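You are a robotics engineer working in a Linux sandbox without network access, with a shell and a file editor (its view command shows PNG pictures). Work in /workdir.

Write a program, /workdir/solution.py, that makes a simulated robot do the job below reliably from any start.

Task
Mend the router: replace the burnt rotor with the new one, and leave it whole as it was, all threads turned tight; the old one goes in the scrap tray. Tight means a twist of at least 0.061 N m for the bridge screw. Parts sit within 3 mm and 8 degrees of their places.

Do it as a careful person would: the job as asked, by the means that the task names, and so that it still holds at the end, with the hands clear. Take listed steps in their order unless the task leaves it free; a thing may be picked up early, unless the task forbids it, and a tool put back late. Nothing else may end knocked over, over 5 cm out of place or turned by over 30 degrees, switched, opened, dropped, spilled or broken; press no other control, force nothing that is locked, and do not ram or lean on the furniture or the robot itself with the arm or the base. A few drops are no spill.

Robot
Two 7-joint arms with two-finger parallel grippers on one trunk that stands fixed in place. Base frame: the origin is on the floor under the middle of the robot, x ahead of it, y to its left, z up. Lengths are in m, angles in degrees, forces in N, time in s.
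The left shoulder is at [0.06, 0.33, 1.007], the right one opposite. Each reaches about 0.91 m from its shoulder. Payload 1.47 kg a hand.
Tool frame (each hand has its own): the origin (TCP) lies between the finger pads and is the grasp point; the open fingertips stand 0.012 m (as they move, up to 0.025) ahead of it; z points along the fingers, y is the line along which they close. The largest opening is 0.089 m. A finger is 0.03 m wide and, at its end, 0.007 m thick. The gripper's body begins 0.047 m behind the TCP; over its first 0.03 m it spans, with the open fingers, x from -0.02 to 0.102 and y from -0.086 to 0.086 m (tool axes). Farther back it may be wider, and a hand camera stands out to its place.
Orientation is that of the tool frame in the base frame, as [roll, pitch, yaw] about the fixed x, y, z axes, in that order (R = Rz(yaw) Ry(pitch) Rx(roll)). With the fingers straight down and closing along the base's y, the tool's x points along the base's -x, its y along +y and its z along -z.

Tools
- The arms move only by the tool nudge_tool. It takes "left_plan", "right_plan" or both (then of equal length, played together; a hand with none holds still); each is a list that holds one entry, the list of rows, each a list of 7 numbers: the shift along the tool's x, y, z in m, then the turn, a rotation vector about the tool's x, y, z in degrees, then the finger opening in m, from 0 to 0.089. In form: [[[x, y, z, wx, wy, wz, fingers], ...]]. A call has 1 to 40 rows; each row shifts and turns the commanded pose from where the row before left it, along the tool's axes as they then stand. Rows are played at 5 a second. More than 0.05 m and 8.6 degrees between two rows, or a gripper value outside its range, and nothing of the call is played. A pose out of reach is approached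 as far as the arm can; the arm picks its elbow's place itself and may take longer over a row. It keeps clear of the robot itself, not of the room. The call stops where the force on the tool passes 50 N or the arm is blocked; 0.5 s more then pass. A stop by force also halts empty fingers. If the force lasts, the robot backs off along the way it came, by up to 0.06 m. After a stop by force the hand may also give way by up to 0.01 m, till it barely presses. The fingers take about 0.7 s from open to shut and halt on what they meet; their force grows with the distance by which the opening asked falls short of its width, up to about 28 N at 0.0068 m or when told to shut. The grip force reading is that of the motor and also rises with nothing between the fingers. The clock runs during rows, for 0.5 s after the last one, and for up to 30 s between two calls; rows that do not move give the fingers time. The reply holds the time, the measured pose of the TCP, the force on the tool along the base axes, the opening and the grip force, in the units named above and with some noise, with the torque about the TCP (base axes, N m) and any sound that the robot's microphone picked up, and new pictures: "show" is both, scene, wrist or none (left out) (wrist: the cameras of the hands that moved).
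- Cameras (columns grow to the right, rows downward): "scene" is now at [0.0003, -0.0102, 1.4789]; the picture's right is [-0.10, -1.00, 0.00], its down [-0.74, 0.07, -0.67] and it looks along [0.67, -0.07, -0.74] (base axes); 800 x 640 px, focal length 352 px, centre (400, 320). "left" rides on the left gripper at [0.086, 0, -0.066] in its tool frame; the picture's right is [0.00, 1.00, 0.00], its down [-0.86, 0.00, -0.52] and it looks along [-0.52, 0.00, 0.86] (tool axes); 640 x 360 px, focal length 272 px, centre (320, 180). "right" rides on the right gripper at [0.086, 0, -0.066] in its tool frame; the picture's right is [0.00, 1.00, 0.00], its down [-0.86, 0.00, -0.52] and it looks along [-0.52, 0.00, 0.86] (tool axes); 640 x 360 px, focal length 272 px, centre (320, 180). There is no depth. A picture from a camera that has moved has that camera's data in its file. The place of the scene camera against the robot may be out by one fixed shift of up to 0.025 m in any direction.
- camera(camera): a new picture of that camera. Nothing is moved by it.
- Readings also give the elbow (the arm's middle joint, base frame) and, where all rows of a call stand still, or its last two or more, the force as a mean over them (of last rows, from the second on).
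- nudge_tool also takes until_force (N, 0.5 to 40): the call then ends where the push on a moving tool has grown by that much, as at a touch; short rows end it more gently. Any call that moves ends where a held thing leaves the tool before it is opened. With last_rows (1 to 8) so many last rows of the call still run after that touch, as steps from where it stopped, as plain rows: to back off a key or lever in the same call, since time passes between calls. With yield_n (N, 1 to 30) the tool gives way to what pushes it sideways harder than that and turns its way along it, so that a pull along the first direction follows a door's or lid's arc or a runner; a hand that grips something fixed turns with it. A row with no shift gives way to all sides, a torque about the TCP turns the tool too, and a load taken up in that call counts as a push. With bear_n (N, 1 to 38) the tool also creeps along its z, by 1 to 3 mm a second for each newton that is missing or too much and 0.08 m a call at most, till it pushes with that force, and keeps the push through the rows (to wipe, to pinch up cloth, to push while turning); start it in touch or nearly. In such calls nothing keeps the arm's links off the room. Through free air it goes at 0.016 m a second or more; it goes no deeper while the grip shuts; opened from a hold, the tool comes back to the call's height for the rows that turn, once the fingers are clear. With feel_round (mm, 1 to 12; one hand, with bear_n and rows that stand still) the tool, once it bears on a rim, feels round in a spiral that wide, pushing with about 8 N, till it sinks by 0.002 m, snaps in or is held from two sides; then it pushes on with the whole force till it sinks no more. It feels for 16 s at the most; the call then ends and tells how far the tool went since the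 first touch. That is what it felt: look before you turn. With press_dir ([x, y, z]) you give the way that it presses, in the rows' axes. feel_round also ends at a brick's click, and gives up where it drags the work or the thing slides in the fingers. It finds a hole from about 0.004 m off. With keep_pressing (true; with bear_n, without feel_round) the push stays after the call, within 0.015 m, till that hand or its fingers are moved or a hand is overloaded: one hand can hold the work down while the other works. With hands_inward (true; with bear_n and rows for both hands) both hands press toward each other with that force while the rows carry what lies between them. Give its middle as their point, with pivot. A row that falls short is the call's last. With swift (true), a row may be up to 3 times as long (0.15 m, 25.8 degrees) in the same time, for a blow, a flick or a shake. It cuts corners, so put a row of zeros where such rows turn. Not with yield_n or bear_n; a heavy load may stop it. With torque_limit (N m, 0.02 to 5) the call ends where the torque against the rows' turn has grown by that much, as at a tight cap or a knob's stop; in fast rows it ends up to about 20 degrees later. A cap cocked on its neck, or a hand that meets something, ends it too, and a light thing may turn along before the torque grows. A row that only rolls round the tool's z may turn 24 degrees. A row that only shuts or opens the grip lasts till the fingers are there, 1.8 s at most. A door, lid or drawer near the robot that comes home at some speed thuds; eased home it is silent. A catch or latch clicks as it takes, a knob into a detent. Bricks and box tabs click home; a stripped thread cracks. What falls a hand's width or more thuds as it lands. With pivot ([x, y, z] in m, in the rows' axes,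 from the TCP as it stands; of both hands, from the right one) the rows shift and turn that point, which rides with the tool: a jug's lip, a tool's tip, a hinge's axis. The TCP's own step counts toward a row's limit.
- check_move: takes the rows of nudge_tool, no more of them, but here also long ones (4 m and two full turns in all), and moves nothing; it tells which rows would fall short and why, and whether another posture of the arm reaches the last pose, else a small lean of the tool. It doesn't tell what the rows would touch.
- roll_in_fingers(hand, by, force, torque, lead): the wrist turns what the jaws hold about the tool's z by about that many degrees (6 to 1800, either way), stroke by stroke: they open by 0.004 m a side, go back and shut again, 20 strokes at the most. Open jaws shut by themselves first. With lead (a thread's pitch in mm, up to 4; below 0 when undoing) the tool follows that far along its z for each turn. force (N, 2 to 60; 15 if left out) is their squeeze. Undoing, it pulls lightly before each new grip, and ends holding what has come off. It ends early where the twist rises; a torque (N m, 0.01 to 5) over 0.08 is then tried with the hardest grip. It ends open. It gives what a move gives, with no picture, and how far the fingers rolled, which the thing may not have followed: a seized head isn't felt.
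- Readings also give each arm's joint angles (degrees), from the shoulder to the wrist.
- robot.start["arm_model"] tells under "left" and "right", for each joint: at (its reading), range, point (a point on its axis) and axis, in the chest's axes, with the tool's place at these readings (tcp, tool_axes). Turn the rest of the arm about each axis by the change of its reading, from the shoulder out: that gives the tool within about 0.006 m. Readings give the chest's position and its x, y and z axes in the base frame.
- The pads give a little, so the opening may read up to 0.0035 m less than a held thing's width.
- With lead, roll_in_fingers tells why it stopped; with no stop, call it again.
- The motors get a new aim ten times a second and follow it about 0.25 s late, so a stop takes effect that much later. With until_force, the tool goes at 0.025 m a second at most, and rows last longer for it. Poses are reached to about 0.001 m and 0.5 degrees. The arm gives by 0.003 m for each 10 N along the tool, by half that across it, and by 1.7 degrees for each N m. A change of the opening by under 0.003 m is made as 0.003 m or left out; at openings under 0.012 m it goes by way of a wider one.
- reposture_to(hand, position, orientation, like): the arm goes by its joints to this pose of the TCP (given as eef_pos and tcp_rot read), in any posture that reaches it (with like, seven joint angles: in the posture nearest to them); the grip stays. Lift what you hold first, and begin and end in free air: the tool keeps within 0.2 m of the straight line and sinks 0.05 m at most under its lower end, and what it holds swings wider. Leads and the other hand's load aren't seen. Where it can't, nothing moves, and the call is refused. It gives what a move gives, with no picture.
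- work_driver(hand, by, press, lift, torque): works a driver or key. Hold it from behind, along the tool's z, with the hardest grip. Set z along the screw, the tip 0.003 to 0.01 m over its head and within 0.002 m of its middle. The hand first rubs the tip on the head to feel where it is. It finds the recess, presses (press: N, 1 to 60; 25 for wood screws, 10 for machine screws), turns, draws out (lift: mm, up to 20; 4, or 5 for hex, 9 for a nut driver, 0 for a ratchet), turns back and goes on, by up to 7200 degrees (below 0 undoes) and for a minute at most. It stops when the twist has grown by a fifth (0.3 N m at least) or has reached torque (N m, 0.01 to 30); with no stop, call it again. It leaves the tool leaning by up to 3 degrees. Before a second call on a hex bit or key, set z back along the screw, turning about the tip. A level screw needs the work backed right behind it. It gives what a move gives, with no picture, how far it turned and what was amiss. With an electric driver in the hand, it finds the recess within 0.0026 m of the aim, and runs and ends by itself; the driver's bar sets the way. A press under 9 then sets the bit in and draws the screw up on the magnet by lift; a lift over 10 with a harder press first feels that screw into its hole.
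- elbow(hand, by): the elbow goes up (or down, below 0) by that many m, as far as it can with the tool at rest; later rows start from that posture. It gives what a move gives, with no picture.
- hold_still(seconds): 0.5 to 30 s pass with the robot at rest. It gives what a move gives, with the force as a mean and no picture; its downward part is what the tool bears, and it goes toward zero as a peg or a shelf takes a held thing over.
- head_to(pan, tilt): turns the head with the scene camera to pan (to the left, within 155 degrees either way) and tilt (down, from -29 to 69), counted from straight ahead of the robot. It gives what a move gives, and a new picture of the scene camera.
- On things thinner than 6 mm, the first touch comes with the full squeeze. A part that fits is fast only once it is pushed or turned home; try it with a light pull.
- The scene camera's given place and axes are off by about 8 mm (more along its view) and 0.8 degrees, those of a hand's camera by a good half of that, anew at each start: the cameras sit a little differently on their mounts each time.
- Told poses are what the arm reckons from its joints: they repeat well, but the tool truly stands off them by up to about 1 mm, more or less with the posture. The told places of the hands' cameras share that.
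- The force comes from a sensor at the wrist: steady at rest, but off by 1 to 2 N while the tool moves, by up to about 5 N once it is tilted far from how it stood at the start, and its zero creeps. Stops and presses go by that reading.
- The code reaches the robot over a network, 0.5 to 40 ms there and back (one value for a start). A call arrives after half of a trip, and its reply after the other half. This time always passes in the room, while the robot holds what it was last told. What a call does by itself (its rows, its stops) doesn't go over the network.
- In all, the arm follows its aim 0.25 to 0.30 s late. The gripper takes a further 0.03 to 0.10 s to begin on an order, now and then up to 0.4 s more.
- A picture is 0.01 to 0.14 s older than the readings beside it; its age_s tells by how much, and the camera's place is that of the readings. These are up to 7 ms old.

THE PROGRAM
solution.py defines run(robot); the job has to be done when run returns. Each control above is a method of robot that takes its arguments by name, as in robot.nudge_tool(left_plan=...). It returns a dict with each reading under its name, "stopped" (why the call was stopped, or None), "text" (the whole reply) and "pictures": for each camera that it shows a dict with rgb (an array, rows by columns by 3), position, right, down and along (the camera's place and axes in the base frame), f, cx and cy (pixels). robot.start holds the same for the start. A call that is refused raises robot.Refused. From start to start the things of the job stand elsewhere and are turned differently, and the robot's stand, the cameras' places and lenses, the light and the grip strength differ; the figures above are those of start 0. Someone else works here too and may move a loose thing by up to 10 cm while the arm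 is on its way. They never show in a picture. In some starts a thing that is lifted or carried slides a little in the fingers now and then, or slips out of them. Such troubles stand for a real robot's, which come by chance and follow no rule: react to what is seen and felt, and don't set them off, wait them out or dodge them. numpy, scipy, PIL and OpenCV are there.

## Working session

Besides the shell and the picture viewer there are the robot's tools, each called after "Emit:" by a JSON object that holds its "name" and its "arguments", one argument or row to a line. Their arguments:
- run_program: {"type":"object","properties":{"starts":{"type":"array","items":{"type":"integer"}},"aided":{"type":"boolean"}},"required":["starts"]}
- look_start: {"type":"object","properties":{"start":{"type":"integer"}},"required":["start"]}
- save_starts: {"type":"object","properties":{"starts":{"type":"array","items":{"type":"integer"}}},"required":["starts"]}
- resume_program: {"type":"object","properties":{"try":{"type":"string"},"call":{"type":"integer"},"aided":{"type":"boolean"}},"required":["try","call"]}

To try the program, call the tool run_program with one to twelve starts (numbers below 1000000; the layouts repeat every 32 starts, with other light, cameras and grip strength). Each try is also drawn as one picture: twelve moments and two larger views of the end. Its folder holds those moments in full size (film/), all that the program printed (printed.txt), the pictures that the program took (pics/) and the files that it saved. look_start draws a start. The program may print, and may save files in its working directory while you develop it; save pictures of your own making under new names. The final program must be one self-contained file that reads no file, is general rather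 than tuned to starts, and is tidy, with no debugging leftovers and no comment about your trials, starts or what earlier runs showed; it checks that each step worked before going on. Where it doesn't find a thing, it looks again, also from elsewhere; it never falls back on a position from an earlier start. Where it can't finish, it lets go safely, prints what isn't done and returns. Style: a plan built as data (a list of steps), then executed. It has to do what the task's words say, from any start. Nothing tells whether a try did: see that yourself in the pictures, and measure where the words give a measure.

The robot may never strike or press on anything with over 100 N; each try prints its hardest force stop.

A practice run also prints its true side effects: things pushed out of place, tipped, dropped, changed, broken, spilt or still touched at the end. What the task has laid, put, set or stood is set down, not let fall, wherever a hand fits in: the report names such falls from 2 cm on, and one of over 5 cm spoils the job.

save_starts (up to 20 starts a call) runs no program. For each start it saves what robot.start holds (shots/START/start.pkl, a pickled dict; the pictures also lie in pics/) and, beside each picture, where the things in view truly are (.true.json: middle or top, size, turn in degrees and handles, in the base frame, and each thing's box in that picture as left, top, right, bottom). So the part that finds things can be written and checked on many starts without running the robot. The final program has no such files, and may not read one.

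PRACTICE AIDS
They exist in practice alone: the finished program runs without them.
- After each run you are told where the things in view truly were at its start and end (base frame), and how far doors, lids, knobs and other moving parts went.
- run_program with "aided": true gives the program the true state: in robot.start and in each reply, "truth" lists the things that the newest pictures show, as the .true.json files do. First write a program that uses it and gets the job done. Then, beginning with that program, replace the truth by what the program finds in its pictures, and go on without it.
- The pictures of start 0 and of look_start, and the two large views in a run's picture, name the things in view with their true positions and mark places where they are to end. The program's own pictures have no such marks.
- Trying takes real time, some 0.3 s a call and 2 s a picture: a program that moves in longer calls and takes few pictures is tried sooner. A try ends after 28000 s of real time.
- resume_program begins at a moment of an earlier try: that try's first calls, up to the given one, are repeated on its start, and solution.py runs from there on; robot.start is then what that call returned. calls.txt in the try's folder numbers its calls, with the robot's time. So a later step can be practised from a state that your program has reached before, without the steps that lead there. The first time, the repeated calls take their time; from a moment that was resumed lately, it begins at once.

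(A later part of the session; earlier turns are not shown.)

View /workdir/v/m0.jpg

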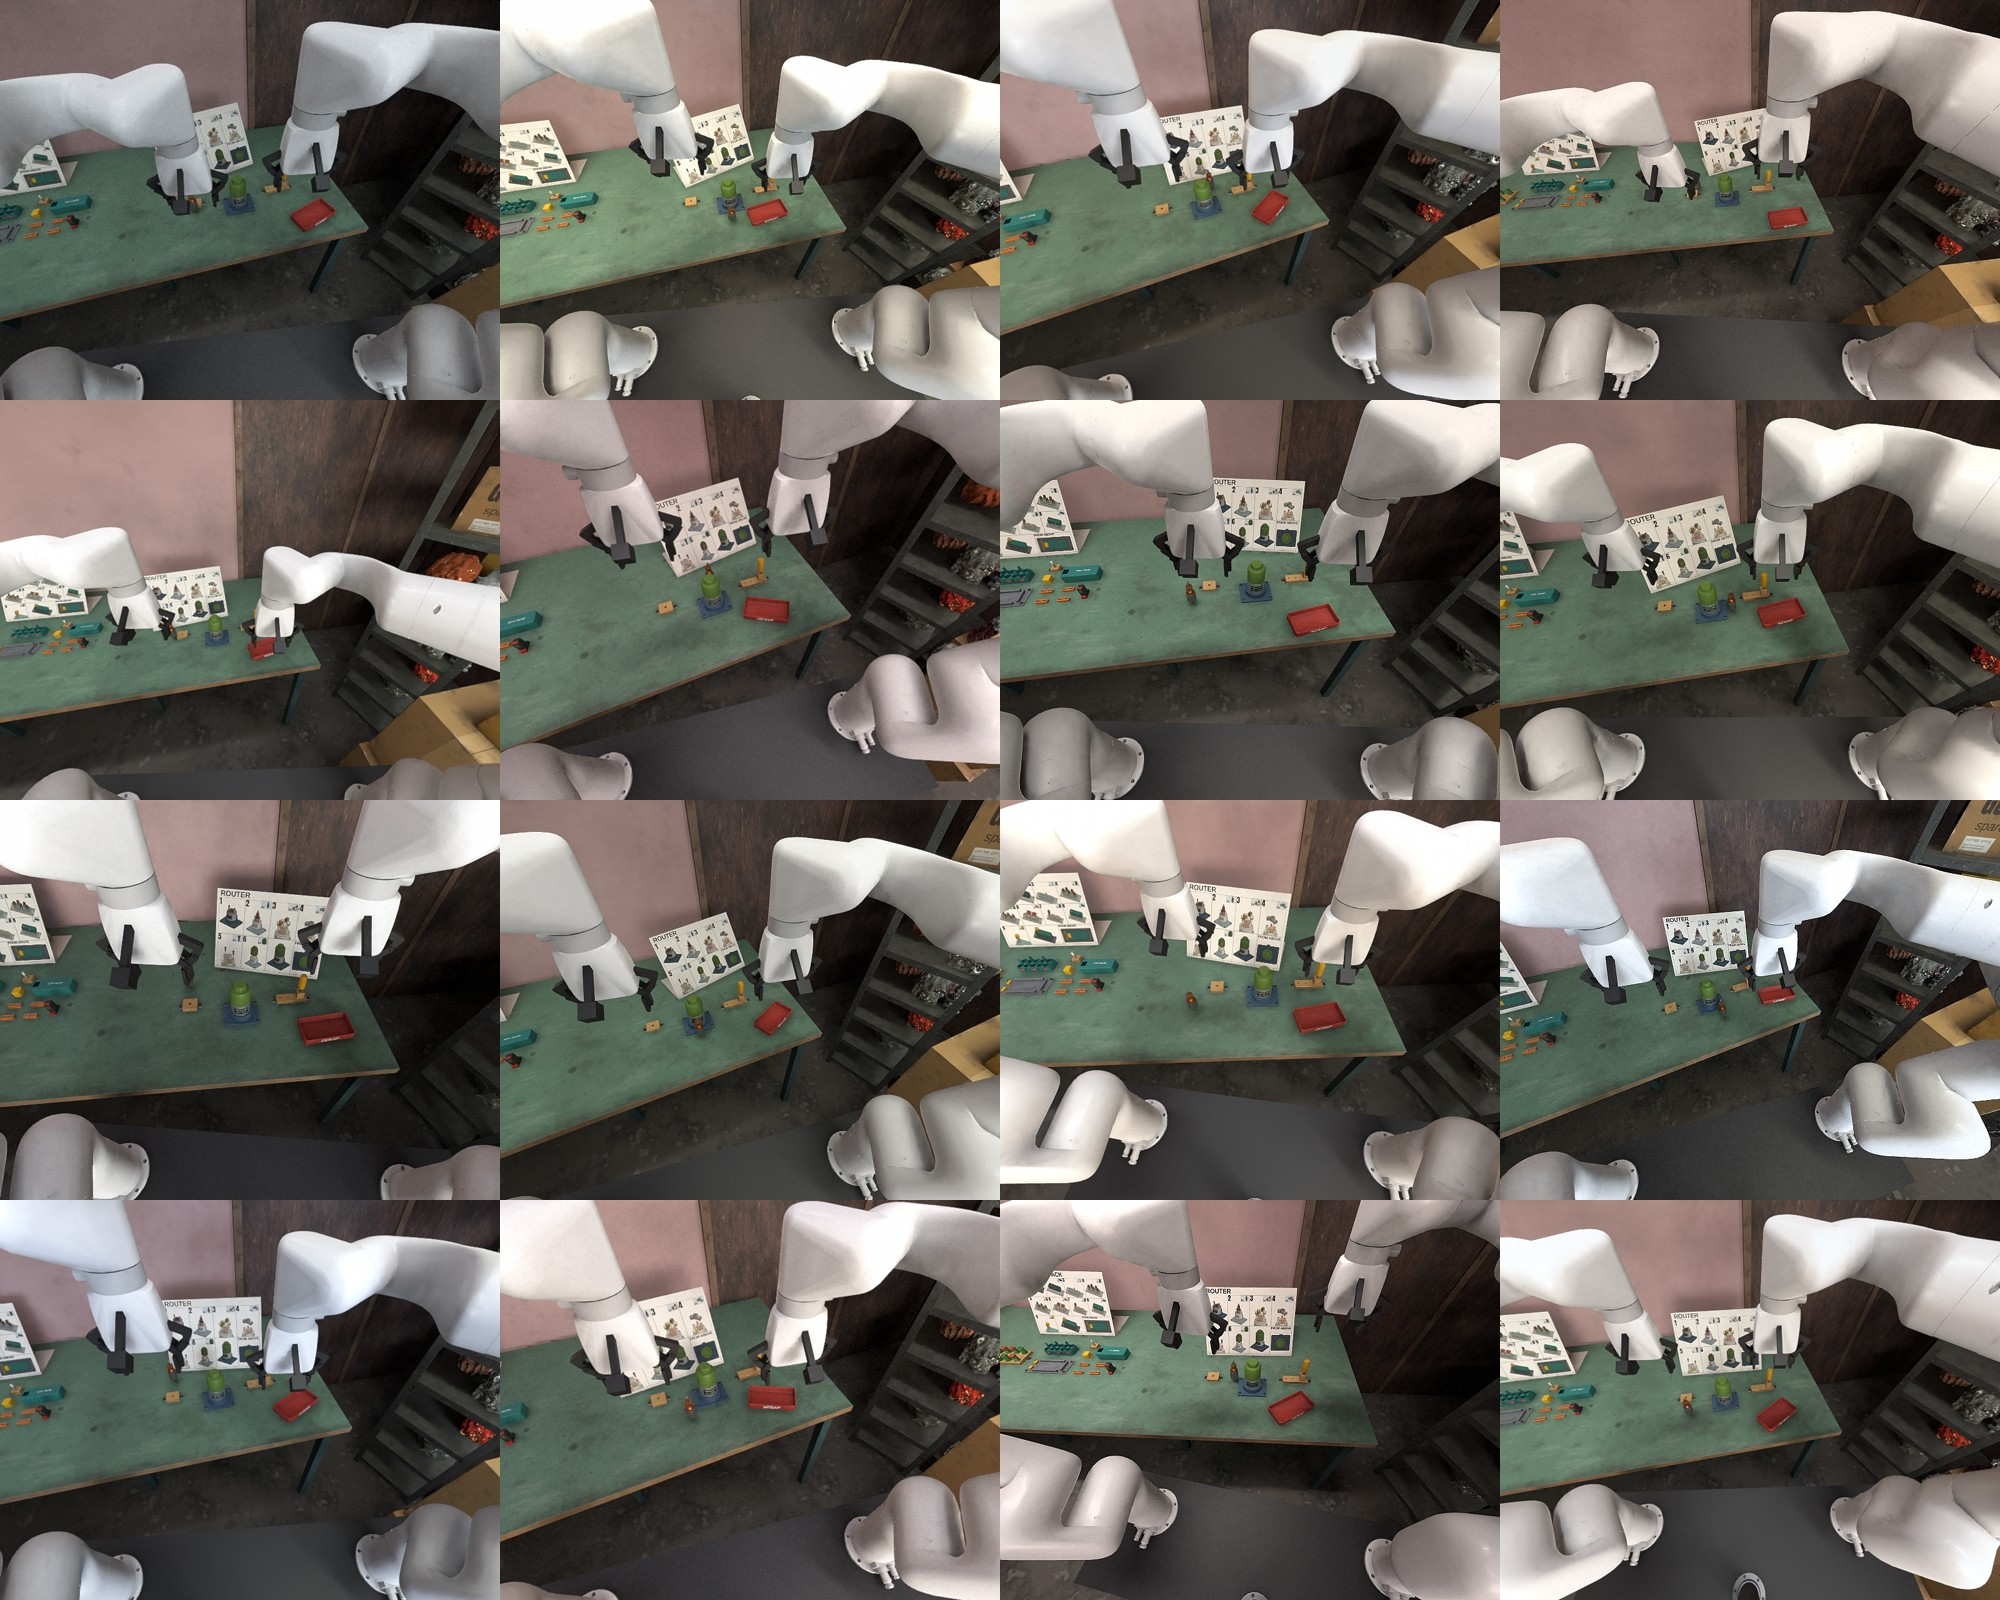

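```bash
cd /workdir; cat > lib.py <<'EOF'
import numpy as np, cv2, pickle
from scipy.spatial.transform import Rotation as Rot
np.set_printoptions(precision=4, suppress=True, linewidth=160)
def down(yaw=0.0, lean=0.0):
    """yaw 0: camera on the robot's side. lean>0: fingers point away from camera side"""
    return Rot.from_euler('z',yaw,degrees=True)*Rot.from_euler('xyz',[180,0,180],degrees=True)*Rot.from_euler('y',-lean,degrees=True)
class Arm:
    def __init__(s, robot, side, st):
        s.r=robot; s.side=side; s.st=st
        s.sync(); s.open=st['last'][side+'_opening']
    def sync(s):
        s.p=s.pos.copy(); s.R=s.rot
    @property
    def pos(s): return np.array(s.st['last'][s.side+'_eef_pos'])
    @property
    def rot(s): return Rot.from_euler('xyz',s.st['last'][s.side+'_tcp_rot'],degrees=True)
    def get(s,k): return np.array(s.st['last'][s.side+'_'+k])
    def rows(s,p,R,g,step=0.04,astep=8.0,n=None):
        d=p-s.p; w=(s.R.inv()*R).as_rotvec(degrees=True)
        n=n or max(1,int(np.ceil(max(np.linalg.norm(d)/step,np.linalg.norm(w)/astep))))
        out=[]
        for i in range(n):
            Ri=s.R*Rot.from_rotvec(w*i/n,degrees=True)
            out.append([float(x) for x in (*Ri.inv().apply(d/n),*(w/n),g)])
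        return out
    def play(s,rows,**kw):
        rep=s.r.nudge_tool(**{s.side+'_plan':[rows]},**kw); s.st['last']=rep; return rep
    def go(s,p=None,R=None,g=None,step=0.04,astep=8.0,still=0,**kw):
        s.sync()
        p=s.p if p is None else np.array(p,float); R=s.R if R is None else R
        if g is not None: s.open=g
        rows=s.rows(p,R,min(s.open,0.089),step,astep)+[[0,0,0,0,0,0,min(s.open,.089)]]*still
        while rows:
            rep=s.play(rows[:40],**kw); rows=rows[40:]
            if rep['stopped']: break
        print(s.side,'go',p,'->',s.pos,'err',np.round((s.rot.inv()*R).as_rotvec(degrees=True),1),'F',s.get('force'),'T',s.get('torque'),'open',s.get('opening'),s.get('grip_force'),'J',s.get('joint angles'),rep['stopped'])
        return rep
    def snap(s,name,cam=None):
        cam=cam or s.side
        rep=s.r.camera(camera=cam); pic=dict(rep['pictures'][cam]); s.st['last']=rep if s.side+'_eef_pos' in rep else s.st['last']
        pic['tcp']=s.pos; pic['rot']=s.get('tcp_rot'); pic['truth']=rep.get('truth'); pic['opening']=s.get('opening')
        pickle.dump(pic,open(name+'.pkl','wb')); cv2.imwrite(name+'.png',pic['rgb'][...,::-1])
        return pic
    def look(s,target,dist,yaw=0,lean=0,g=None):
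        R=down(yaw,lean)
        along=R.apply([-0.517,0,0.856])
        cam=np.array(target)-along*dist
        return s.go(cam-R.apply([0.086,0,-0.066]),R,g,still=2)
def setup(robot):
    st={'last':robot.start}
    return Arm(robot,'left',st),Arm(robot,'right',st),st
def truth(rep):
    return {t['name']:t for t in rep.get('truth',[])}
EOF
cat > mk.sh <<'EOF'
#!/bin/bash
cat lib.py $1 > solution.py
EOF
chmod +x mk.sh
cat > e1.py <<'EOF'
def run(robot):
    L,R,st=setup(robot)
    print(robot.start.get('truth'))
    c=np.array([0.549,0.094,0.74])
    L.go(L.pos+[0,0.2,0])
    # sheet
    R.look(c+[0.2,0.03,0.1],0.22,9,25); R.snap('sheet')
    R.look(c+[0.2,0.09,0.13],0.13,9,25); R.snap('sheet1')
    R.look(c+[0.2,-0.03,0.13],0.13,9,25); R.snap('sheet2')
    R.look(c+[0,0,0.05],0.28,9,0); R.snap('router')
    R.look(c+[0.06,-0.2,0.05],0.22,9,0); R.snap('rack')
    print(st['last']['text'])
    R.go([0.45,-0.3,1.05])
    L.look(c+[0,0.16,0.02],0.25,9,0); L.snap('block')
    L.look([0.658,0.302,0.8],0.2,9,0); L.snap('rotor')
    L.look([0.658,0.302,0.8],0.2,9,30); L.snap('rotor2')
    print(st['last']['text'])
EOF
./mk.sh e1.py
```

```text
(no output)
```

Emit:
{"name": "run_program", "arguments": {
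  "starts": [8],
  "aided": true
}}

```text
start 8: the program ran to its end; ended at 21 s after 18 calls; force stops 0; side effects: none; picture: runs/003_start8/film.png
truly, at the start (base frame, m): new rotor middle [0.658, 0.302, 0.8], turned 69.0 degrees; router cap middle [0.549, 0.094, 0.856], turned -81.0 degrees; scrap tray inside top [0.499, -0.195, 0.744], turned -76.0 degrees; hex screwdriver middle [0.632, -0.116, 0.808], turned -81.0 degrees; scrap tray middle [0.499, -0.195, 0.754], turned -76.0 degrees
truly, at the end (base frame, m): new rotor middle [0.658, 0.302, 0.8], turned 69.0 degrees; router cap middle [0.549, 0.094, 0.856], turned -81.0 degrees; scrap tray inside top [0.499, -0.195, 0.744], turned -76.0 degrees; scrap tray middle [0.499, -0.195, 0.754], turned -76.0 degrees; hex screwdriver middle [0.632, -0.116, 0.808], turned -81.0 degrees; leaflet middle [0.855, 0.006, 0.873], turned -96.0 degrees
] None
time_s: 12.5
left_eef_pos: [0.3309, 0.4089, 1.1391]
left_tcp_rot: [179.9, 0.1, 179.8]
left_force: [-0.2, -0.1, -0.1]
left_mean force: [-0.11, 0.0, 0.01]
left_torque: [0.03, -0.03, 0.0]
left_opening: 0.0889
left_grip_force: 0.0
left_joint angles: [54.6, -53.3, -35.1, 117.5, -29.1, 107.8, -158.0]
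left_elbow: [-0.0361, 0.5179, 1.2168]
right_eef_pos: [0.5817, -0.1102, 0.9123]
right_tcp_rot: [179.9, 0.0, -171.0]
right_force: [-0.4, 0.1, -0.1]
right_mean force: [-0.33, -0.26, 0.16]
right_torque: [-0.01, -0.06, -0.01]
right_opening: 0.0889
right_grip_force: 0.0
right_joint angles: [36.8, 21.8, -16.2, 98.7, 7.0, 60.5, -170.7]
right_elbow: [0.193, -0.249, 1.2601]
right joints allow a turn about the tool's z of: [360.0, -10.0]
chest position: [0.0001, 0.0001, 1.007]
chest axes: [[1.0, 0.0, 0.0], [0.0, 1.0, 0.0], [0.0, 0.0, 1.0]]
head pan, tilt: [4.9, 50.6]
right go [ 0.45 -0.3   1.05] -> [ 0.4497 -0.2991  1.0503] err [0.1 0.2 0. ] F [-0.3 -0.1  0.1] T [ 0.02 -0.04 -0.01] open 0.0889 0.1 J [  39.8  -20.4  -29.9  120.7  -10.1   77.1 -175.3] None
left go [0.5063 0.2472 0.908 ] -> [0.5057 0.2469 0.9077] err [ 0.2 -0.1 -0.3] F [-0.2 -0.2  0.3] T [ 0.03 -0.02 -0.01] open 0.0889 0.2 J [ 108.   -11.   -95.   125.6  -13.7   54.5 -150.3] None
left go [0.6408 0.2993 0.9052] -> [0.6411 0.2994 0.9056] err [-0.4  0.   0. ] F [0.  0.  0.1] T [ 0.    0.   -0.01] open 0.0889 0.0 J [ 139.2  -37.5 -123.3   93.2  -33.    67.6 -147.6] None
left go [0.5912 0.2914 0.8824] -> [0.5914 0.2909 0.8829] err [0.4 0.1 0.1] F [-0.1 -0.9 -0.2] T [ 0.11 -0.04  0.05] open 0.0889 0.1 J [ 128.9  -11.4 -126.5  133.4  -56.1   16.5 -120.3] None
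time_s: 21.0
left_eef_pos: [0.5914, 0.2909, 0.8829]
left_tcp_rot: [179.7, 30.1, -170.9]
left_force: [-0.1, -0.9, -0.2]
left_mean force: [-0.22, -1.08, 0.31]
left_torque: [0.11, -0.04, 0.05]
left_opening: 0.0889
left_grip_force: 0.1
left_joint angles: [128.9, -11.4, -126.5, 133.4, -56.1, 16.5, -120.3]
left_elbow: [0.148, 0.3721, 1.2882]
right_eef_pos: [0.4501, -0.2993, 1.0504]
right_tcp_rot: [179.9, 0.1, -171.0]
right_force: [-0.2, 0.0, -0.3]
right_mean force: [-0.18, 0.0, -0.36]
right_torque: [0.02, -0.03, -0.01]
right_opening: 0.0889
right_grip_force: 0.1
right_joint angles: [39.7, -20.2, -29.9, 120.5, -10.0, 77.3, -175.3]
right_elbow: [0.032, -0.3871, 1.2979]
left joints allow a turn about the tool's z of: [60.0, -310.0]
chest position: [0.0001, -0.0, 1.007]
chest axes: [[1.0, 0.0, 0.0], [0.0, 1.0, 0.0001], [0.0, -0.0001, 1.0]]
head pan, tilt: [4.9, 50.6]
```

```bash
cd /workdir; ls -R runs/003_start8; cat runs/003_start8/calls.txt | cut -c1-200; cat > mont.py <<'EOF'
import sys,cv2,numpy as np
# mont.py out cols scale files...
out,cols,sc=sys.argv[1],int(sys.argv[2]),float(sys.argv[3]); ims=[]
for f in sys.argv[4:]:
    crop=None
    if '@' in f: f,c=f.split('@'); crop=[int(x) for x in c.split(',')]
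    im=cv2.imread(f)
    if crop: im=im[crop[1]:crop[3],crop[0]:crop[2]]
    im=cv2.resize(im,None,fx=sc,fy=sc,interpolation=cv2.INTER_CUBIC if sc>1 else cv2.INTER_AREA)
    cv2.putText(im,'/'.join(f.split('/')[-2:]),(3,12),0,0.4,(0,255,255),1); ims.append(im)
h=max(i.shape[0] for i in ims); w=max(i.shape[1] for i in ims)
M=np.zeros((h*((len(ims)+cols-1)//cols),w*cols,3),np.uint8)
for k,im in enumerate(ims): M[k//cols*h:k//cols*h+im.shape[0],k%cols*w:k%cols*w+im.shape[1]]=im
cv2.imwrite(out,M)
EOF
D=runs/003_start8; python3 mont.py v/a.jpg 2 1.5 $D/{sheet,sheet1,sheet2,router,rack,block,rotor,rotor2}.png
```

```text
runs/003_start8:
block.pkl
block.png
calls.txt
film
film.png
pics
printed.txt
rack.pkl
rack.png
rotor.pkl
rotor.png
rotor2.pkl
rotor2.png
router.pkl
router.png
sheet.pkl
sheet.png
sheet1.pkl
sheet1.png
sheet2.pkl
sheet2.png
solution.py

runs/003_start8/film:
00_0s.png
01_0s.png
02_6s.png
03_6s.png
04_6s.png
05_13s.png
06_13s.png
07_19s.png
08_19s.png
09_19s.png
10_21s.png
11_21s.png

runs/003_start8/pics:
000_left.json
000_left.png
000_right.json
000_right.png
000_scene.json
000_scene.png
003_right.json
003_right.png
006_right.json
006_right.png
008_right.json
008_right.png
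010_right.json
010_right.png
013_right.json
013_right.png
016_left.json
016_left.png
019_left.json
019_left.png
021_left.json
021_left.png
1 1.8 s nudge_tool
2 5.0 s nudge_tool
3 5.0 s camera
4 6.3 s nudge_tool
5 6.3 s camera
6 7.9 s nudge_tool
7 7.9 s camera
8 10.3 s nudge_tool
9 10.3 s camera
10 12.5 s nudge_tool
11 12.6 s camera
12 14.5 s nudge_tool
13 17.3 s nudge_tool
14 17.4 s camera
15 19.1 s nudge_tool
16 19.1 s camera
17 21.0 s nudge_tool
18 21.1 s camera
```

View /workdir/v/a.jpg

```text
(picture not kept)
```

```bash
cd /workdir; cat > e2.py <<'EOF'
def run(robot):
    L,R,st=setup(robot)
    c=np.array([0.549,0.094,0.74])
    L.go(L.pos+[0,0.2,0])
    R.look([0.87,0.07,0.93],0.16,-6,45); R.snap('sheet1')
    R.look([0.87,-0.06,0.93],0.16,-6,45); R.snap('sheet2')
    R.go([0.549,0.094,0.96],down(30)); R.snap('cap0')
    R.go([0.549,0.094,0.884],down(30),until_force=5); R.snap('cap1')
    R.go(g=0.0,still=5); R.snap('cap2')
    rep=robot.roll_in_fingers(hand='right',by=-1080,force=30,lead=-2); st['last']=rep
    print(rep['text']); print([k for k in rep]); print(rep.get('truth'))
    R.snap('cap3')
EOF
./mk.sh e2.py
```

```text
(no output)
```

Emit:
{"name": "run_program", "arguments": {
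  "starts": [8],
  "aided": true
}}

```text
start 8: the program ran to its end; ended at 38 s after 13 calls; force stops 0; side effects: rt dome is still touched; picture: runs/004_start8/film.png
truly, at the start (base frame, m): new rotor middle [0.658, 0.302, 0.8], turned 69.0 degrees; router cap middle [0.549, 0.094, 0.856], turned -81.0 degrees; scrap tray inside top [0.499, -0.195, 0.744], turned -76.0 degrees; hex screwdriver middle [0.632, -0.116, 0.808], turned -81.0 degrees; scrap tray middle [0.499, -0.195, 0.754], turned -76.0 degrees
truly, at the end (base frame, m): new rotor middle [0.658, 0.302, 0.8], turned 69.0 degrees; router cap middle [0.549, 0.094, 0.857], turned -51.0 degrees; scrap tray inside top [0.499, -0.195, 0.744], turned -76.0 degrees; hex screwdriver middle [0.632, -0.116, 0.808], turned -81.0 degrees; leaflet middle [0.855, 0.006, 0.873], turned -96.0 degrees; scrap tray middle [0.499, -0.195, 0.754], turned -76.0 degrees
.02 -0.09 -0.01] open 0.0889 0.1 J [  43.    36.7   -3.4   66.8    2.    75.9 -170.3] None
right go [0.549 0.094 0.884] -> [0.5485 0.0941 0.8826] err [ 0.3 -0.4  0.1] F [-0.2  0.   0.3] T [ 0.   -0.03 -0.01] open 0.0889 0.0 J [  43.9   39.9   -4.5   74.2    3.5   66.4 -171. ] None
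right go [0.5485 0.0941 0.8826] -> [0.5486 0.094  0.8827] err [0. 0. 0.] F [-0.3 -0.1  0.2] T [ 0.   -0.03 -0.02] open 0.0661 20.1 J [  43.9   39.9   -4.5   74.1    3.5   66.4 -171.1] None
time_s: 37.9
left_eef_pos: [0.3308, 0.409, 1.1391]
left_tcp_rot: [179.9, 0.1, 179.7]
left_force: [-0.4, 0.1, 0.0]
left_torque: [0.0, -0.06, -0.01]
left_opening: 0.0889
left_grip_force: 0.0
left_joint angles: [54.6, -53.3, -35.1, 117.5, -29.1, 107.8, -158.0]
left_elbow: [-0.037, 0.5179, 1.2159]
right_eef_pos: [0.5489, 0.0943, 0.8838]
right_tcp_rot: [180.0, 0.3, 127.0]
right_force: [-0.4, -0.8, 1.6]
right_torque: [-0.02, -0.01, 0.01]
right_opening: 0.0661
right_grip_force: 19.8
right_joint angles: [46.9, 39.9, -8.6, 74.4, 5.7, 66.1, -89.1]
right_elbow: [0.221, -0.169, 1.199]
chest position: [0.0, 0.0001, 1.007]
chest axes: [[1.0, 0.0, 0.0001], [0.0, 1.0, 0.0], [-0.0001, 0.0, 1.0]]
head pan, tilt: [4.9, 50.6]
heard: pop
fingers rolled: -98.0
strokes: 3
stopped: it has come off its thread and is still held
['stopped', 'text', 'time_s', 'left_eef_pos', 'left_tcp_rot', 'left_force', 'left_torque', 'left_opening', 'left_grip_force', 'left_joint angles', 'left_elbow', 'right_eef_pos', 'right_tcp_rot', 'right_force', 'right_torque', 'right_opening', 'right_grip_force', 'right_joint angles', 'right_elbow', 'chest position', 'chest axes', 'head pan, tilt', 'heard', 'fingers rolled', 'strokes', 'truth', 'pictures']
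[{'name': 'new rotor', 'centre': [0.658, 0.302, 0.8], 'size': [0.035, 0.035, 0.12], 'yaw': 69.0, 'tilt': 0, 'foot_top_z': [0.74, 0.86]}, {'name': 'router cap', 'centre': [0.549, 0.094, 0.857], 'size': [0.066, 0.066, 0.076], 'yaw': -51.0, 'tilt': 0, 'foot_top_z': [0.819, 0.895]}, {'name': 'scrap tray inside', 'top': [0.499, -0.195, 0.744], 'size': [0.16, 0.08], 'yaw': -76.0}, {'name': 'hex screwdriver', 'centre': [0.632, -0.116, 0.808], 'size': [0.026, 0.026, 0.108], 'yaw': -81.0, 'tilt': 0, 'foot_top_z': [0.754, 0.862]}, {'name': 'leaflet', 'centre': [0.855, 0.006, 0.873], 'size': [0.42, 0.193, 0.265], 'yaw': -96.0, 'tilt': 0, 'foot_top_z': [0.74, 1.005]}, {'name': 'scrap tray', 'centre': [0.499, -0.195, 0.754], 'size': [0.17, 0.09, 0.028], 'yaw': -76.0, 'tilt': 0, 'foot_top_z': [0.74, 0.768]}]
```

```bash
cd /workdir; D=runs/004_start8; head -c 2500 $D/printed.txt; cat $D/calls.txt; python3 -c "
import cv2
for n in ['sheet1','sheet2']:
    cv2.imwrite('v/'+n+'.png',cv2.imread('$D/'+n+'.png')[::-1,::-1])
"; python3 mont.py v/a.jpg 2 1.5 v/sheet1.png v/sheet2.png $D/{cap0,cap1,cap2,cap3}.png
```

```text
left go [0.3313 0.4089 1.1396] -> [0.3309 0.409  1.139 ] err [-0.2  0.   0. ] F [-0.2 -0.1  0. ] T [ 0.03 -0.03 -0.01] open 0.0889 0.0 J [  54.7  -53.4  -35.2  117.5  -29.   107.8 -158. ] None
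right go [0.8224 0.075  0.9825] -> [0.7948 0.0619 0.992 ] err [ 0.2 -2.5  0.2] F [-0.1  1.4  0.3] T [-0.14  0.01 -0.15] open 0.0889 0.1 J [  38.9   67.1  -21.3   26.4   -9.    54.9 -135.1] None
right go [ 0.8224 -0.055   0.9825] -> [ 0.8216 -0.0542  0.9822] err [-0.2 -0.3  0.1] F [0.6 0.8 0.1] T [-0.08  0.07 -0.1 ] open 0.0889 0.0 J [  39.2   49.6  -26.9   64.3   -6.5   30.7 -141.5] None
right go [0.549 0.094 0.96 ] -> [0.5494 0.0931 0.9607] err [0.  0.7 0.2] F [-0.6  0.1  0.1] T [-0.02 -0.09 -0.01] open 0.0889 0.1 J [  43.    36.7   -3.4   66.8    2.    75.9 -170.3] None
right go [0.549 0.094 0.884] -> [0.5485 0.0941 0.8826] err [ 0.3 -0.4  0.1] F [-0.2  0.   0.3] T [ 0.   -0.03 -0.01] open 0.0889 0.0 J [  43.9   39.9   -4.5   74.2    3.5   66.4 -171. ] None
right go [0.5485 0.0941 0.8826] -> [0.5486 0.094  0.8827] err [0. 0. 0.] F [-0.3 -0.1  0.2] T [ 0.   -0.03 -0.02] open 0.0661 20.1 J [  43.9   39.9   -4.5   74.1    3.5   66.4 -171.1] None
time_s: 37.9
left_eef_pos: [0.3308, 0.409, 1.1391]
left_tcp_rot: [179.9, 0.1, 179.7]
left_force: [-0.4, 0.1, 0.0]
left_torque: [0.0, -0.06, -0.01]
left_opening: 0.0889
left_grip_force: 0.0
left_joint angles: [54.6, -53.3, -35.1, 117.5, -29.1, 107.8, -158.0]
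left_elbow: [-0.037, 0.5179, 1.2159]
right_eef_pos: [0.5489, 0.0943, 0.8838]
right_tcp_rot: [180.0, 0.3, 127.0]
right_force: [-0.4, -0.8, 1.6]
right_torque: [-0.02, -0.01, 0.01]
right_opening: 0.0661
right_grip_force: 19.8
right_joint angles: [46.9, 39.9, -8.6, 74.4, 5.7, 66.1, -89.1]
right_elbow: [0.221, -0.169, 1.199]
chest position: [0.0, 0.0001, 1.007]
chest axes: [[1.0, 0.0, 0.0001], [0.0, 1.0, 0.0], [-0.0001, 0.0, 1.0]]
head pan, tilt: [4.9, 50.6]
heard: pop
fingers rolled: -98.0
strokes: 3
stopped: it has come off its thread and is still held
['stopped', 'text', 'time_s', 'left_eef_pos', 'left_tcp_rot', 'left_force', 'left_torque', 'left_opening', 'left_grip_force', 'left_joint angles', 'left_elbow', 'right_eef_pos', 'right_tcp_rot', 'right_force', 'right_torque', 'right_opening', 'right_grip_force', 'right_joint angles', 'right_elbow', 'chest position', 'chest axes', 'head pan, tilt', 'heard', 'fingers rolled', 'strokes', 'truth', 'pictures']
[{'name': 'new rotor', 'centre': [0.658, 0.302, 0.8], 'size': [0.035, 0.035, 0.12], 'yaw': 69.0, 'tilt': 0, 'foot_top_z': [0.1 1.8 s nudge_tool
2 5.2 s nudge_tool
3 5.2 s camera
4 7.0 s nudge_tool
5 7.0 s camera
6 9.2 s nudge_tool
7 9.2 s camera
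8 12.9 s nudge_tool
9 12.9 s camera
10 15.1 s nudge_tool
11 15.1 s camera
12 37.9 s roll_in_fingers
13 37.9 s camera
```

View /workdir/v/a.jpg

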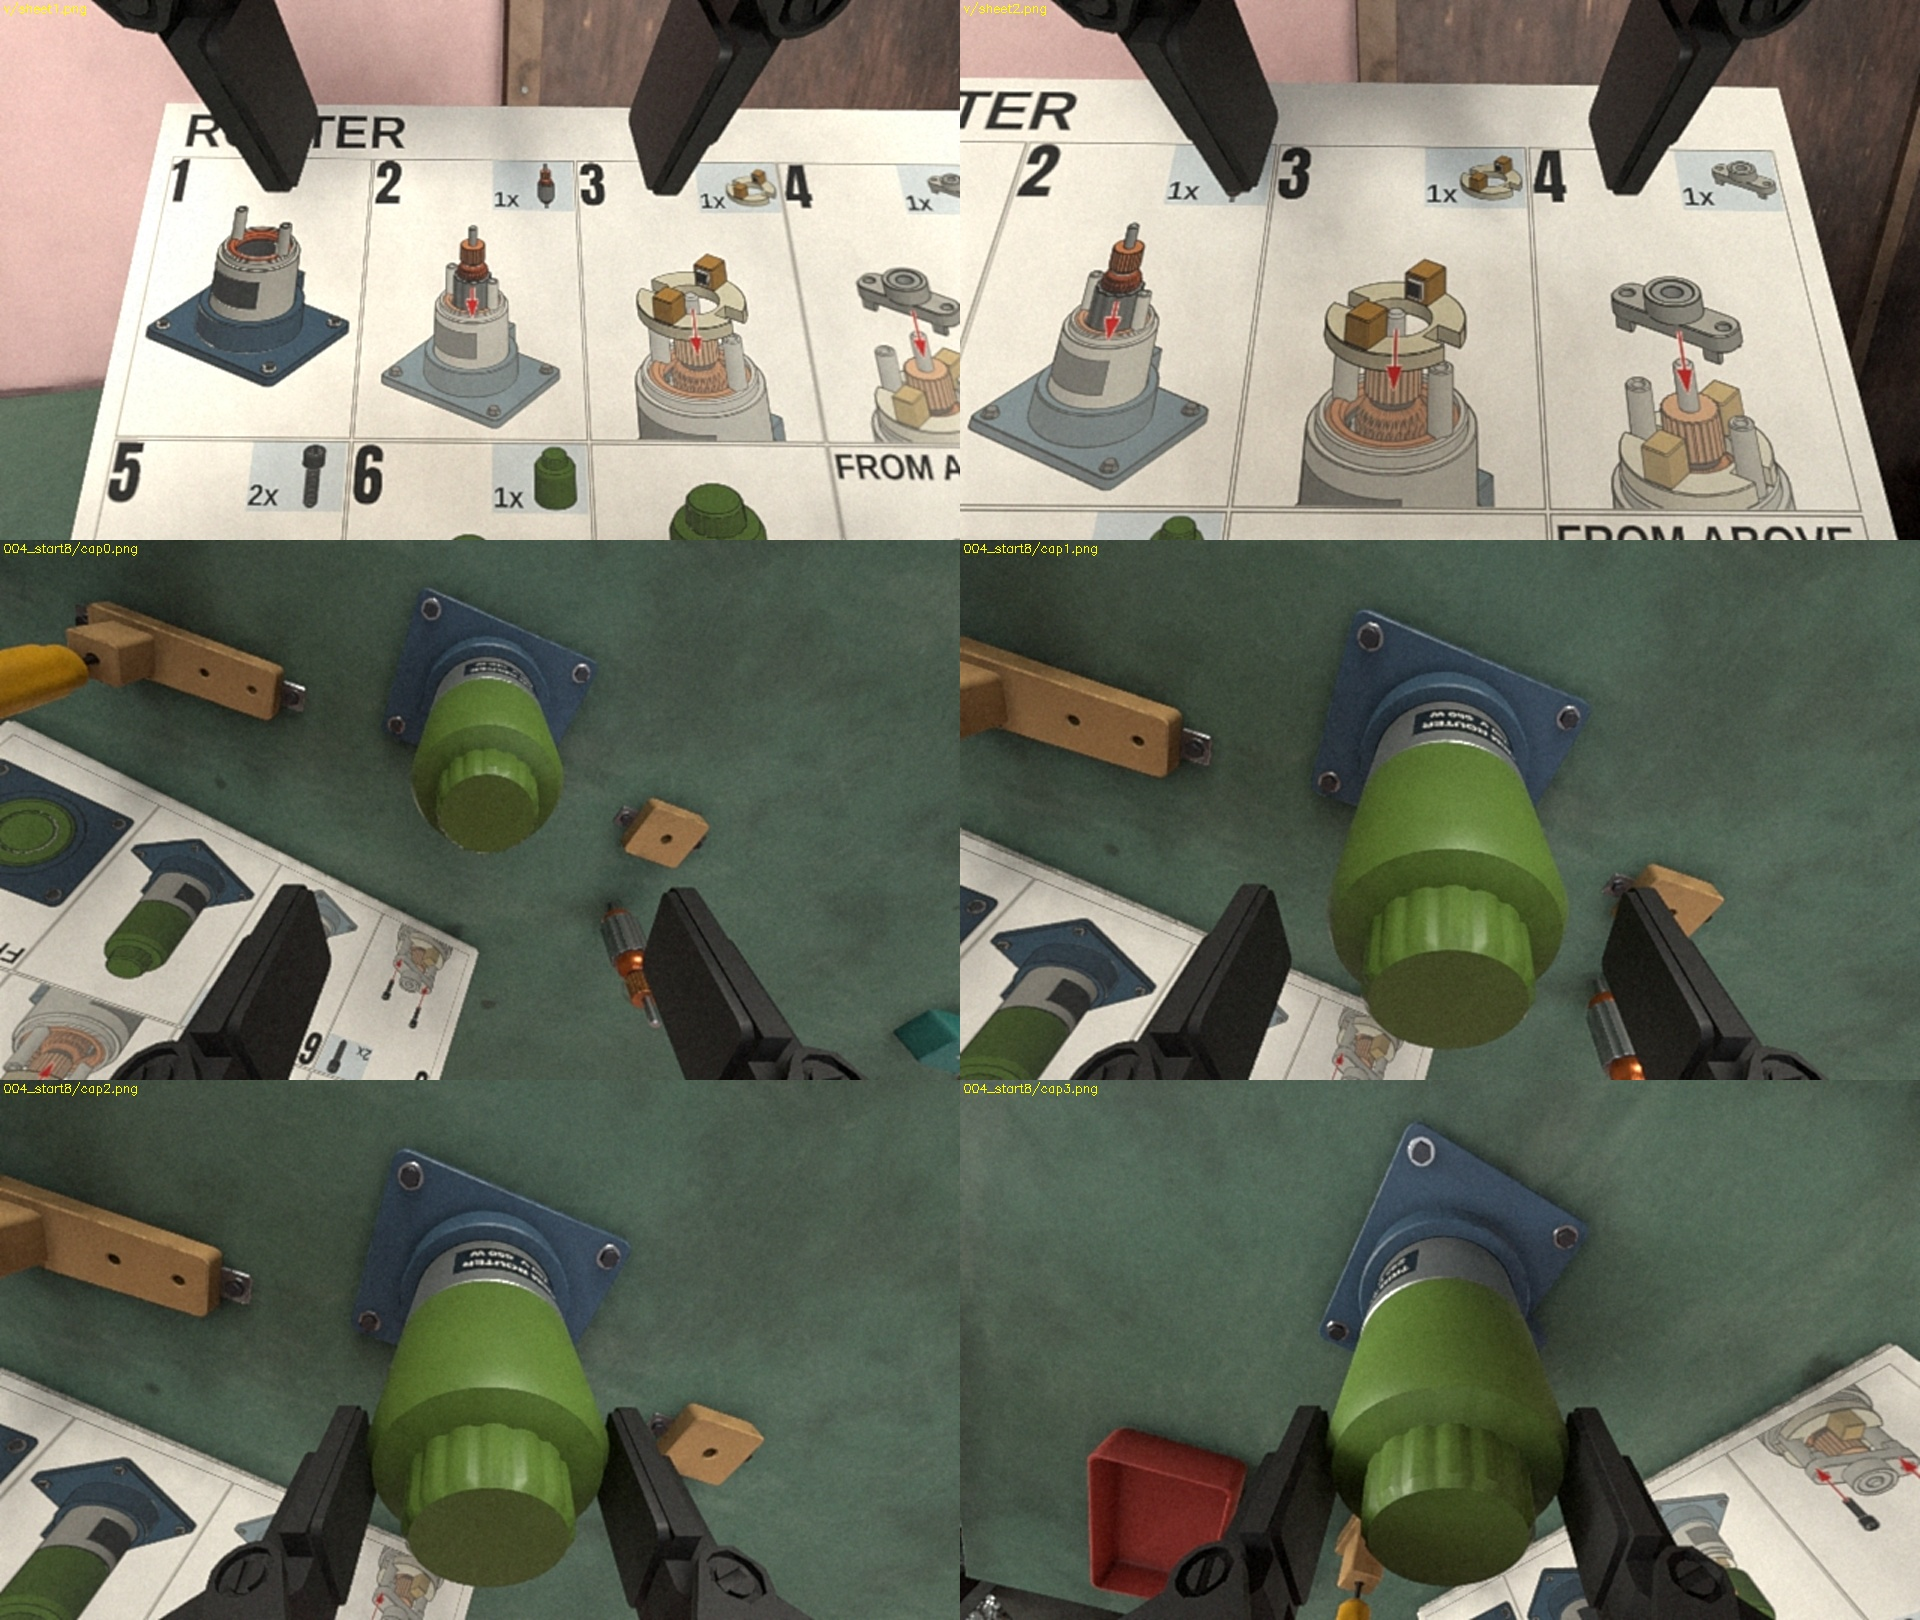

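```bash
cd /workdir; cat > e3.py <<'EOF'
def run(robot):
    L,R,st=setup(robot)
    R.open=0
    rep=R.go(R.pos+[0,0,0.01],until_force=6,step=0.002); print(truth(rep).get('router cap'))
    R.snap('a')
    print(truth(st['last']).get('router cap'))
EOF
./mk.sh e3.py
```

```text
(no output)
```

Emit:
{"name": "resume_program", "arguments": {
  "try": "runs/004_start8",
  "call": 13,
  "aided": true
}}

```text
start 8: the program ran to its end; ended at 40 s after 2 calls; force stops 0; side effects: rt dome is still touched; picture: runs/005_start8/film.png
truly, at the start (base frame, m): new rotor middle [0.658, 0.302, 0.8], turned 69.0 degrees; router cap middle [0.549, 0.094, 0.856], turned -81.0 degrees; scrap tray inside top [0.499, -0.195, 0.744], turned -76.0 degrees; hex screwdriver middle [0.632, -0.116, 0.808], turned -81.0 degrees; scrap tray middle [0.499, -0.195, 0.754], turned -76.0 degrees
truly, at the end (base frame, m): new rotor middle [0.658, 0.302, 0.8], turned 69.0 degrees; router cap middle [0.549, 0.094, 0.866], turned -51.0 degrees; scrap tray inside top [0.499, -0.195, 0.744], turned -76.0 degrees; hex screwdriver middle [0.632, -0.116, 0.808], turned -81.0 degrees; leaflet middle [0.855, 0.006, 0.873], turned -96.0 degrees; scrap tray middle [0.499, -0.195, 0.754], turned -76.0 degrees
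right go [0.5488 0.0945 0.8939] -> [0.5487 0.0939 0.893 ] err [-0.  -0.  -0.2] F [-0.2 -0.2 -0.6] T [ 0.03 -0.04 -0.01] open 0.0661 19.4 J [ 46.9  39.4  -8.6  73.7   5.5  67.4 -88.8] None
{'name': 'router cap', 'centre': [0.549, 0.094, 0.866], 'size': [0.066, 0.066, 0.076], 'yaw': -51.0, 'tilt': 0, 'foot_top_z': [0.828, 0.905]}
{'name': 'router cap', 'centre': [0.549, 0.094, 0.866], 'size': [0.066, 0.066, 0.076], 'yaw': -51.0, 'tilt': 0, 'foot_top_z': [0.828, 0.905]}
```

```bash
cd /workdir; cat > e3.py <<'EOF'
def run(robot):
    L,R,st=setup(robot)
    R.open=0
    R.go(R.pos+[0,0,0.08],until_force=6,step=0.005)
    R.snap('lifted')
    R.go([0.43,0.0,0.96],down(9))
    R.go([0.43,0.0,0.83])
    R.go([0.43,0.0,0.79],until_force=3,step=0.003)
    R.go(g=0.089,still=4)
    R.go(R.pos+[0,0,0.15]); R.snap('cap')
    print(truth(st['last']).get('router cap'))
    c=np.array([0.549,0.094,0.86])
    for i,(yaw,lean,d) in enumerate([(9,0,0.15),(9,-28,0.15),(9,25,0.15),(-40,0,0.15),(-81,0,0.15),(-81,25,0.15),(-81,-28,0.15),(-130,0,0.15),(-171,0,0.15),(30,0,.15)]):
        R.go(R.pos*[1,1,0]+[0,0,0.96])
        R.go(None,down(yaw,lean))
        R.look(c,d,yaw,lean); R.snap(f'in{i}')
    R.go(R.pos*[1,1,0]+[0,0,0.96])
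    R.go([0.549,0.094,0.93],down(9))
    R.snap('top')
    print(st['last']['truth'])
EOF
./mk.sh e3.py
```

```text
(no output)
```

Emit:
{"name": "resume_program", "arguments": {
  "try": "runs/004_start8",
  "call": 13,
  "aided": true
}}

```text
start 8: the program ran to its end; ended at 102 s after 51 calls; force stops 0; side effects: none; picture: runs/006_start8/film.png
truly, at the start (base frame, m): new rotor middle [0.658, 0.302, 0.8], turned 69.0 degrees; router cap middle [0.549, 0.094, 0.856], turned -81.0 degrees; scrap tray inside top [0.499, -0.195, 0.744], turned -76.0 degrees; hex screwdriver middle [0.632, -0.116, 0.808], turned -81.0 degrees; scrap tray middle [0.499, -0.195, 0.754], turned -76.0 degrees
truly, at the end (base frame, m): new rotor middle [0.658, 0.302, 0.8], turned 69.0 degrees; router cap middle [0.548, 0.094, 0.857], turned -48.0 degrees; scrap tray inside top [0.499, -0.195, 0.744], turned -76.0 degrees; hex screwdriver middle [0.632, -0.116, 0.808], turned -81.0 degrees; leaflet middle [0.855, 0.006, 0.873], turned -96.0 degrees; scrap tray middle [0.499, -0.195, 0.754], turned -76.0 degrees
  10.6  75.  -17.8] None
right go [0.5436 0.0875 0.9224] -> [0.5438 0.087  0.9232] err [-0.2 -0.1  0.2] F [-0.3 -0.1  0.2] T [ 0.02 -0.05 -0.01] open 0.0889 0.1 J [ 52.5  36.9 -17.4  73.9  11.2  70.7 -15.5] None
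right go [0.5438 0.087  0.96  ] -> [0.5431 0.0869 0.9592] err [0. 0. 0.] F [-0.2  0.   0.1] T [ 0.02 -0.01  0.  ] open 0.0889 0.2 J [ 51.9  36.1 -17.2  69.2  10.6  76.1 -14.9] None
right go [0.5431 0.0869 0.9592] -> [0.5434 0.0875 0.9599] err [-0.  -0.2 -0. ] F [ 0.1 -0.2  0.2] T [0.04 0.02 0.  ] open 0.0889 0.0 J [ 55.7  36.9 -23.1  69.1  13.9  76.5  24.6] None
right go [0.5407 0.0927 0.9224] -> [0.5406 0.0921 0.9229] err [ 0.  -0.1 -0. ] F [ 0.  -0.4  0.2] T [ 0.06  0.   -0.01] open 0.0889 0.0 J [ 58.   38.4 -24.9  73.4  15.9  71.5  23.8] None
right go [0.5406 0.0921 0.96  ] -> [0.5409 0.093  0.958 ] err [0. 0. 0.] F [-0.4  0.   0. ] T [ 0.01 -0.05  0.  ] open 0.0889 0.2 J [ 57.1  37.7 -24.7  68.5  15.1  76.8  24.6] None
right go [0.5409 0.093  0.958 ] -> [0.5409 0.0925 0.9589] err [-0.  -0.2  0. ] F [-0.4 -0.1  0. ] T [ 0.02 -0.05 -0.01] open 0.0889 0.1 J [ 70.8  45.4 -50.9  66.8  33.9  82.3 174.8] None
right go [0.5563 0.0982 0.9224] -> [0.5562 0.098  0.9231] err [-0.  -0.2  0.1] F [-0.5  0.   0. ] T [ 0.01 -0.1  -0.01] open 0.0889 0.1 J [ 68.   49.7 -48.7  64.9  35.6  79.7 174.2] None
right go [0.5562 0.098  0.96  ] -> [0.5563 0.098  0.9602] err [-0.1  0.2 -0.1] F [ 0.5  0.1 -0.5] T [ 0.    0.05 -0.02] open 0.0889 0.0 J [ 66.4  48.4 -48.8  59.9  34.3  84.5 175.6] None
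right go [0.549 0.094 0.93 ] -> [0.5512 0.0961 0.941 ] err [-0.1  0.2  7.8] F [ 0.1 -0.1 -0.3] T [0.01 0.01 0.  ] open 0.0889 0.2 J [  75.8   81.3 -108.7   62.3   90.7  110.3  175.4] None
[{'name': 'new rotor', 'centre': [0.658, 0.302, 0.8], 'size': [0.035, 0.035, 0.12], 'yaw': 69.0, 'tilt': 0, 'foot_top_z': [0.74, 0.86]}, {'name': 'router cap', 'centre': [0.548, 0.094, 0.857], 'size': [0.066, 0.066, 0.076], 'yaw': -48.0, 'tilt': 0, 'foot_top_z': [0.819, 0.895]}, {'name': 'scrap tray inside', 'top': [0.499, -0.195, 0.744], 'size': [0.16, 0.08], 'yaw': -76.0}, {'name': 'hex screwdriver', 'centre': [0.632, -0.116, 0.808], 'size': [0.026, 0.026, 0.108], 'yaw': -81.0, 'tilt': 0, 'foot_top_z': [0.754, 0.862]}, {'name': 'leaflet', 'centre': [0.855, 0.006, 0.873], 'size': [0.42, 0.193, 0.265], 'yaw': -96.0, 'tilt': 0, 'foot_top_z': [0.74, 1.005]}, {'name': 'scrap tray', 'centre': [0.499, -0.195, 0.754], 'size': [0.17, 0.09, 0.028], 'yaw': -76.0, 'tilt': 0, 'foot_top_z': [0.74, 0.768]}]
```

```bash
cd /workdir; D=runs/006_start8; head -n 8 $D/printed.txt | cut -c1-330;  python3 mont.py v/a.jpg 2 1 $D/{lifted,cap,in0,in2}.png
```

```text
right go [0.5487 0.0943 0.9636] -> [0.5492 0.0946 0.9498] err [ 0.2  0.  -0.2] F [-0.2  0.1 -0.1] T [-0.01 -0.04 -0.02] open 0.0125 3.5 J [ 46.2  37.8  -8.1  66.9   4.8  75.5 -88.2] stopped in row 14 (right hand): the held thing left the tool; the commanded pose is now the measured one
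right go [0.43 0.   0.96] -> [0.4298 0.     0.96  ] err [ 0.1  0.1 -0.1] F [0.1 0.2 0.2] T [-0.03  0.01 -0.02] open 0.0 14.9 J [  40.8    5.3    1.   111.9   -0.1   62.7 -147.1] None
right go [0.43 0.   0.83] -> [0.4305 0.0002 0.8303] err [-0.  -0.1 -0. ] F [-0.6 -0.1  0.6] T [ 0.03 -0.09 -0.01] open 0.0 14.4 J [  39.7   15.7    2.   121.3   -0.7   42.9 -146.7] None
right go [0.43 0.   0.79] -> [0.4299 0.0002 0.7888] err [0. 0. 0.] F [-0.1 -0.1  0. ] T [ 0.01 -0.02 -0.01] open 0.0 14.0 J [  42.1   20.5   -0.4  122.6    0.3   36.9 -147.4] None
right go [0.4299 0.0002 0.7888] -> [0.4299 0.0002 0.7888] err [0. 0. 0.] F [ 0.  -0.1  0. ] T [ 0.01 -0.01  0.  ] open 0.0889 0.1 J [  42.1   20.5   -0.4  122.6    0.3   36.9 -147.4] None
right go [0.4299 0.0002 0.9388] -> [0.4298 0.0001 0.939 ] err [0.  0.1 0. ] F [-0.3 -0.3  0.3] T [ 0.05 -0.03  0.  ] open 0.0889 0.0 J [  40.6    6.4    1.2  114.1   -0.1   59.5 -147.1] None
{'name': 'router cap', 'centre': [0.548, 0.094, 0.857], 'size': [0.066, 0.066, 0.076], 'yaw': -48.0, 'tilt': 0, 'foot_top_z': [0.819, 0.895]}
right go [0.4298 0.0001 0.96  ] -> [0.4297 0.0002 0.9601] err [-0.  -0.1 -0. ] F [-0.2 -0.1  0.2] T [ 0.02 -0.02 -0.01] open 0.0889 0.0 J [  40.4    5.3    1.4  111.8   -0.1   62.8 -147.1] None
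```

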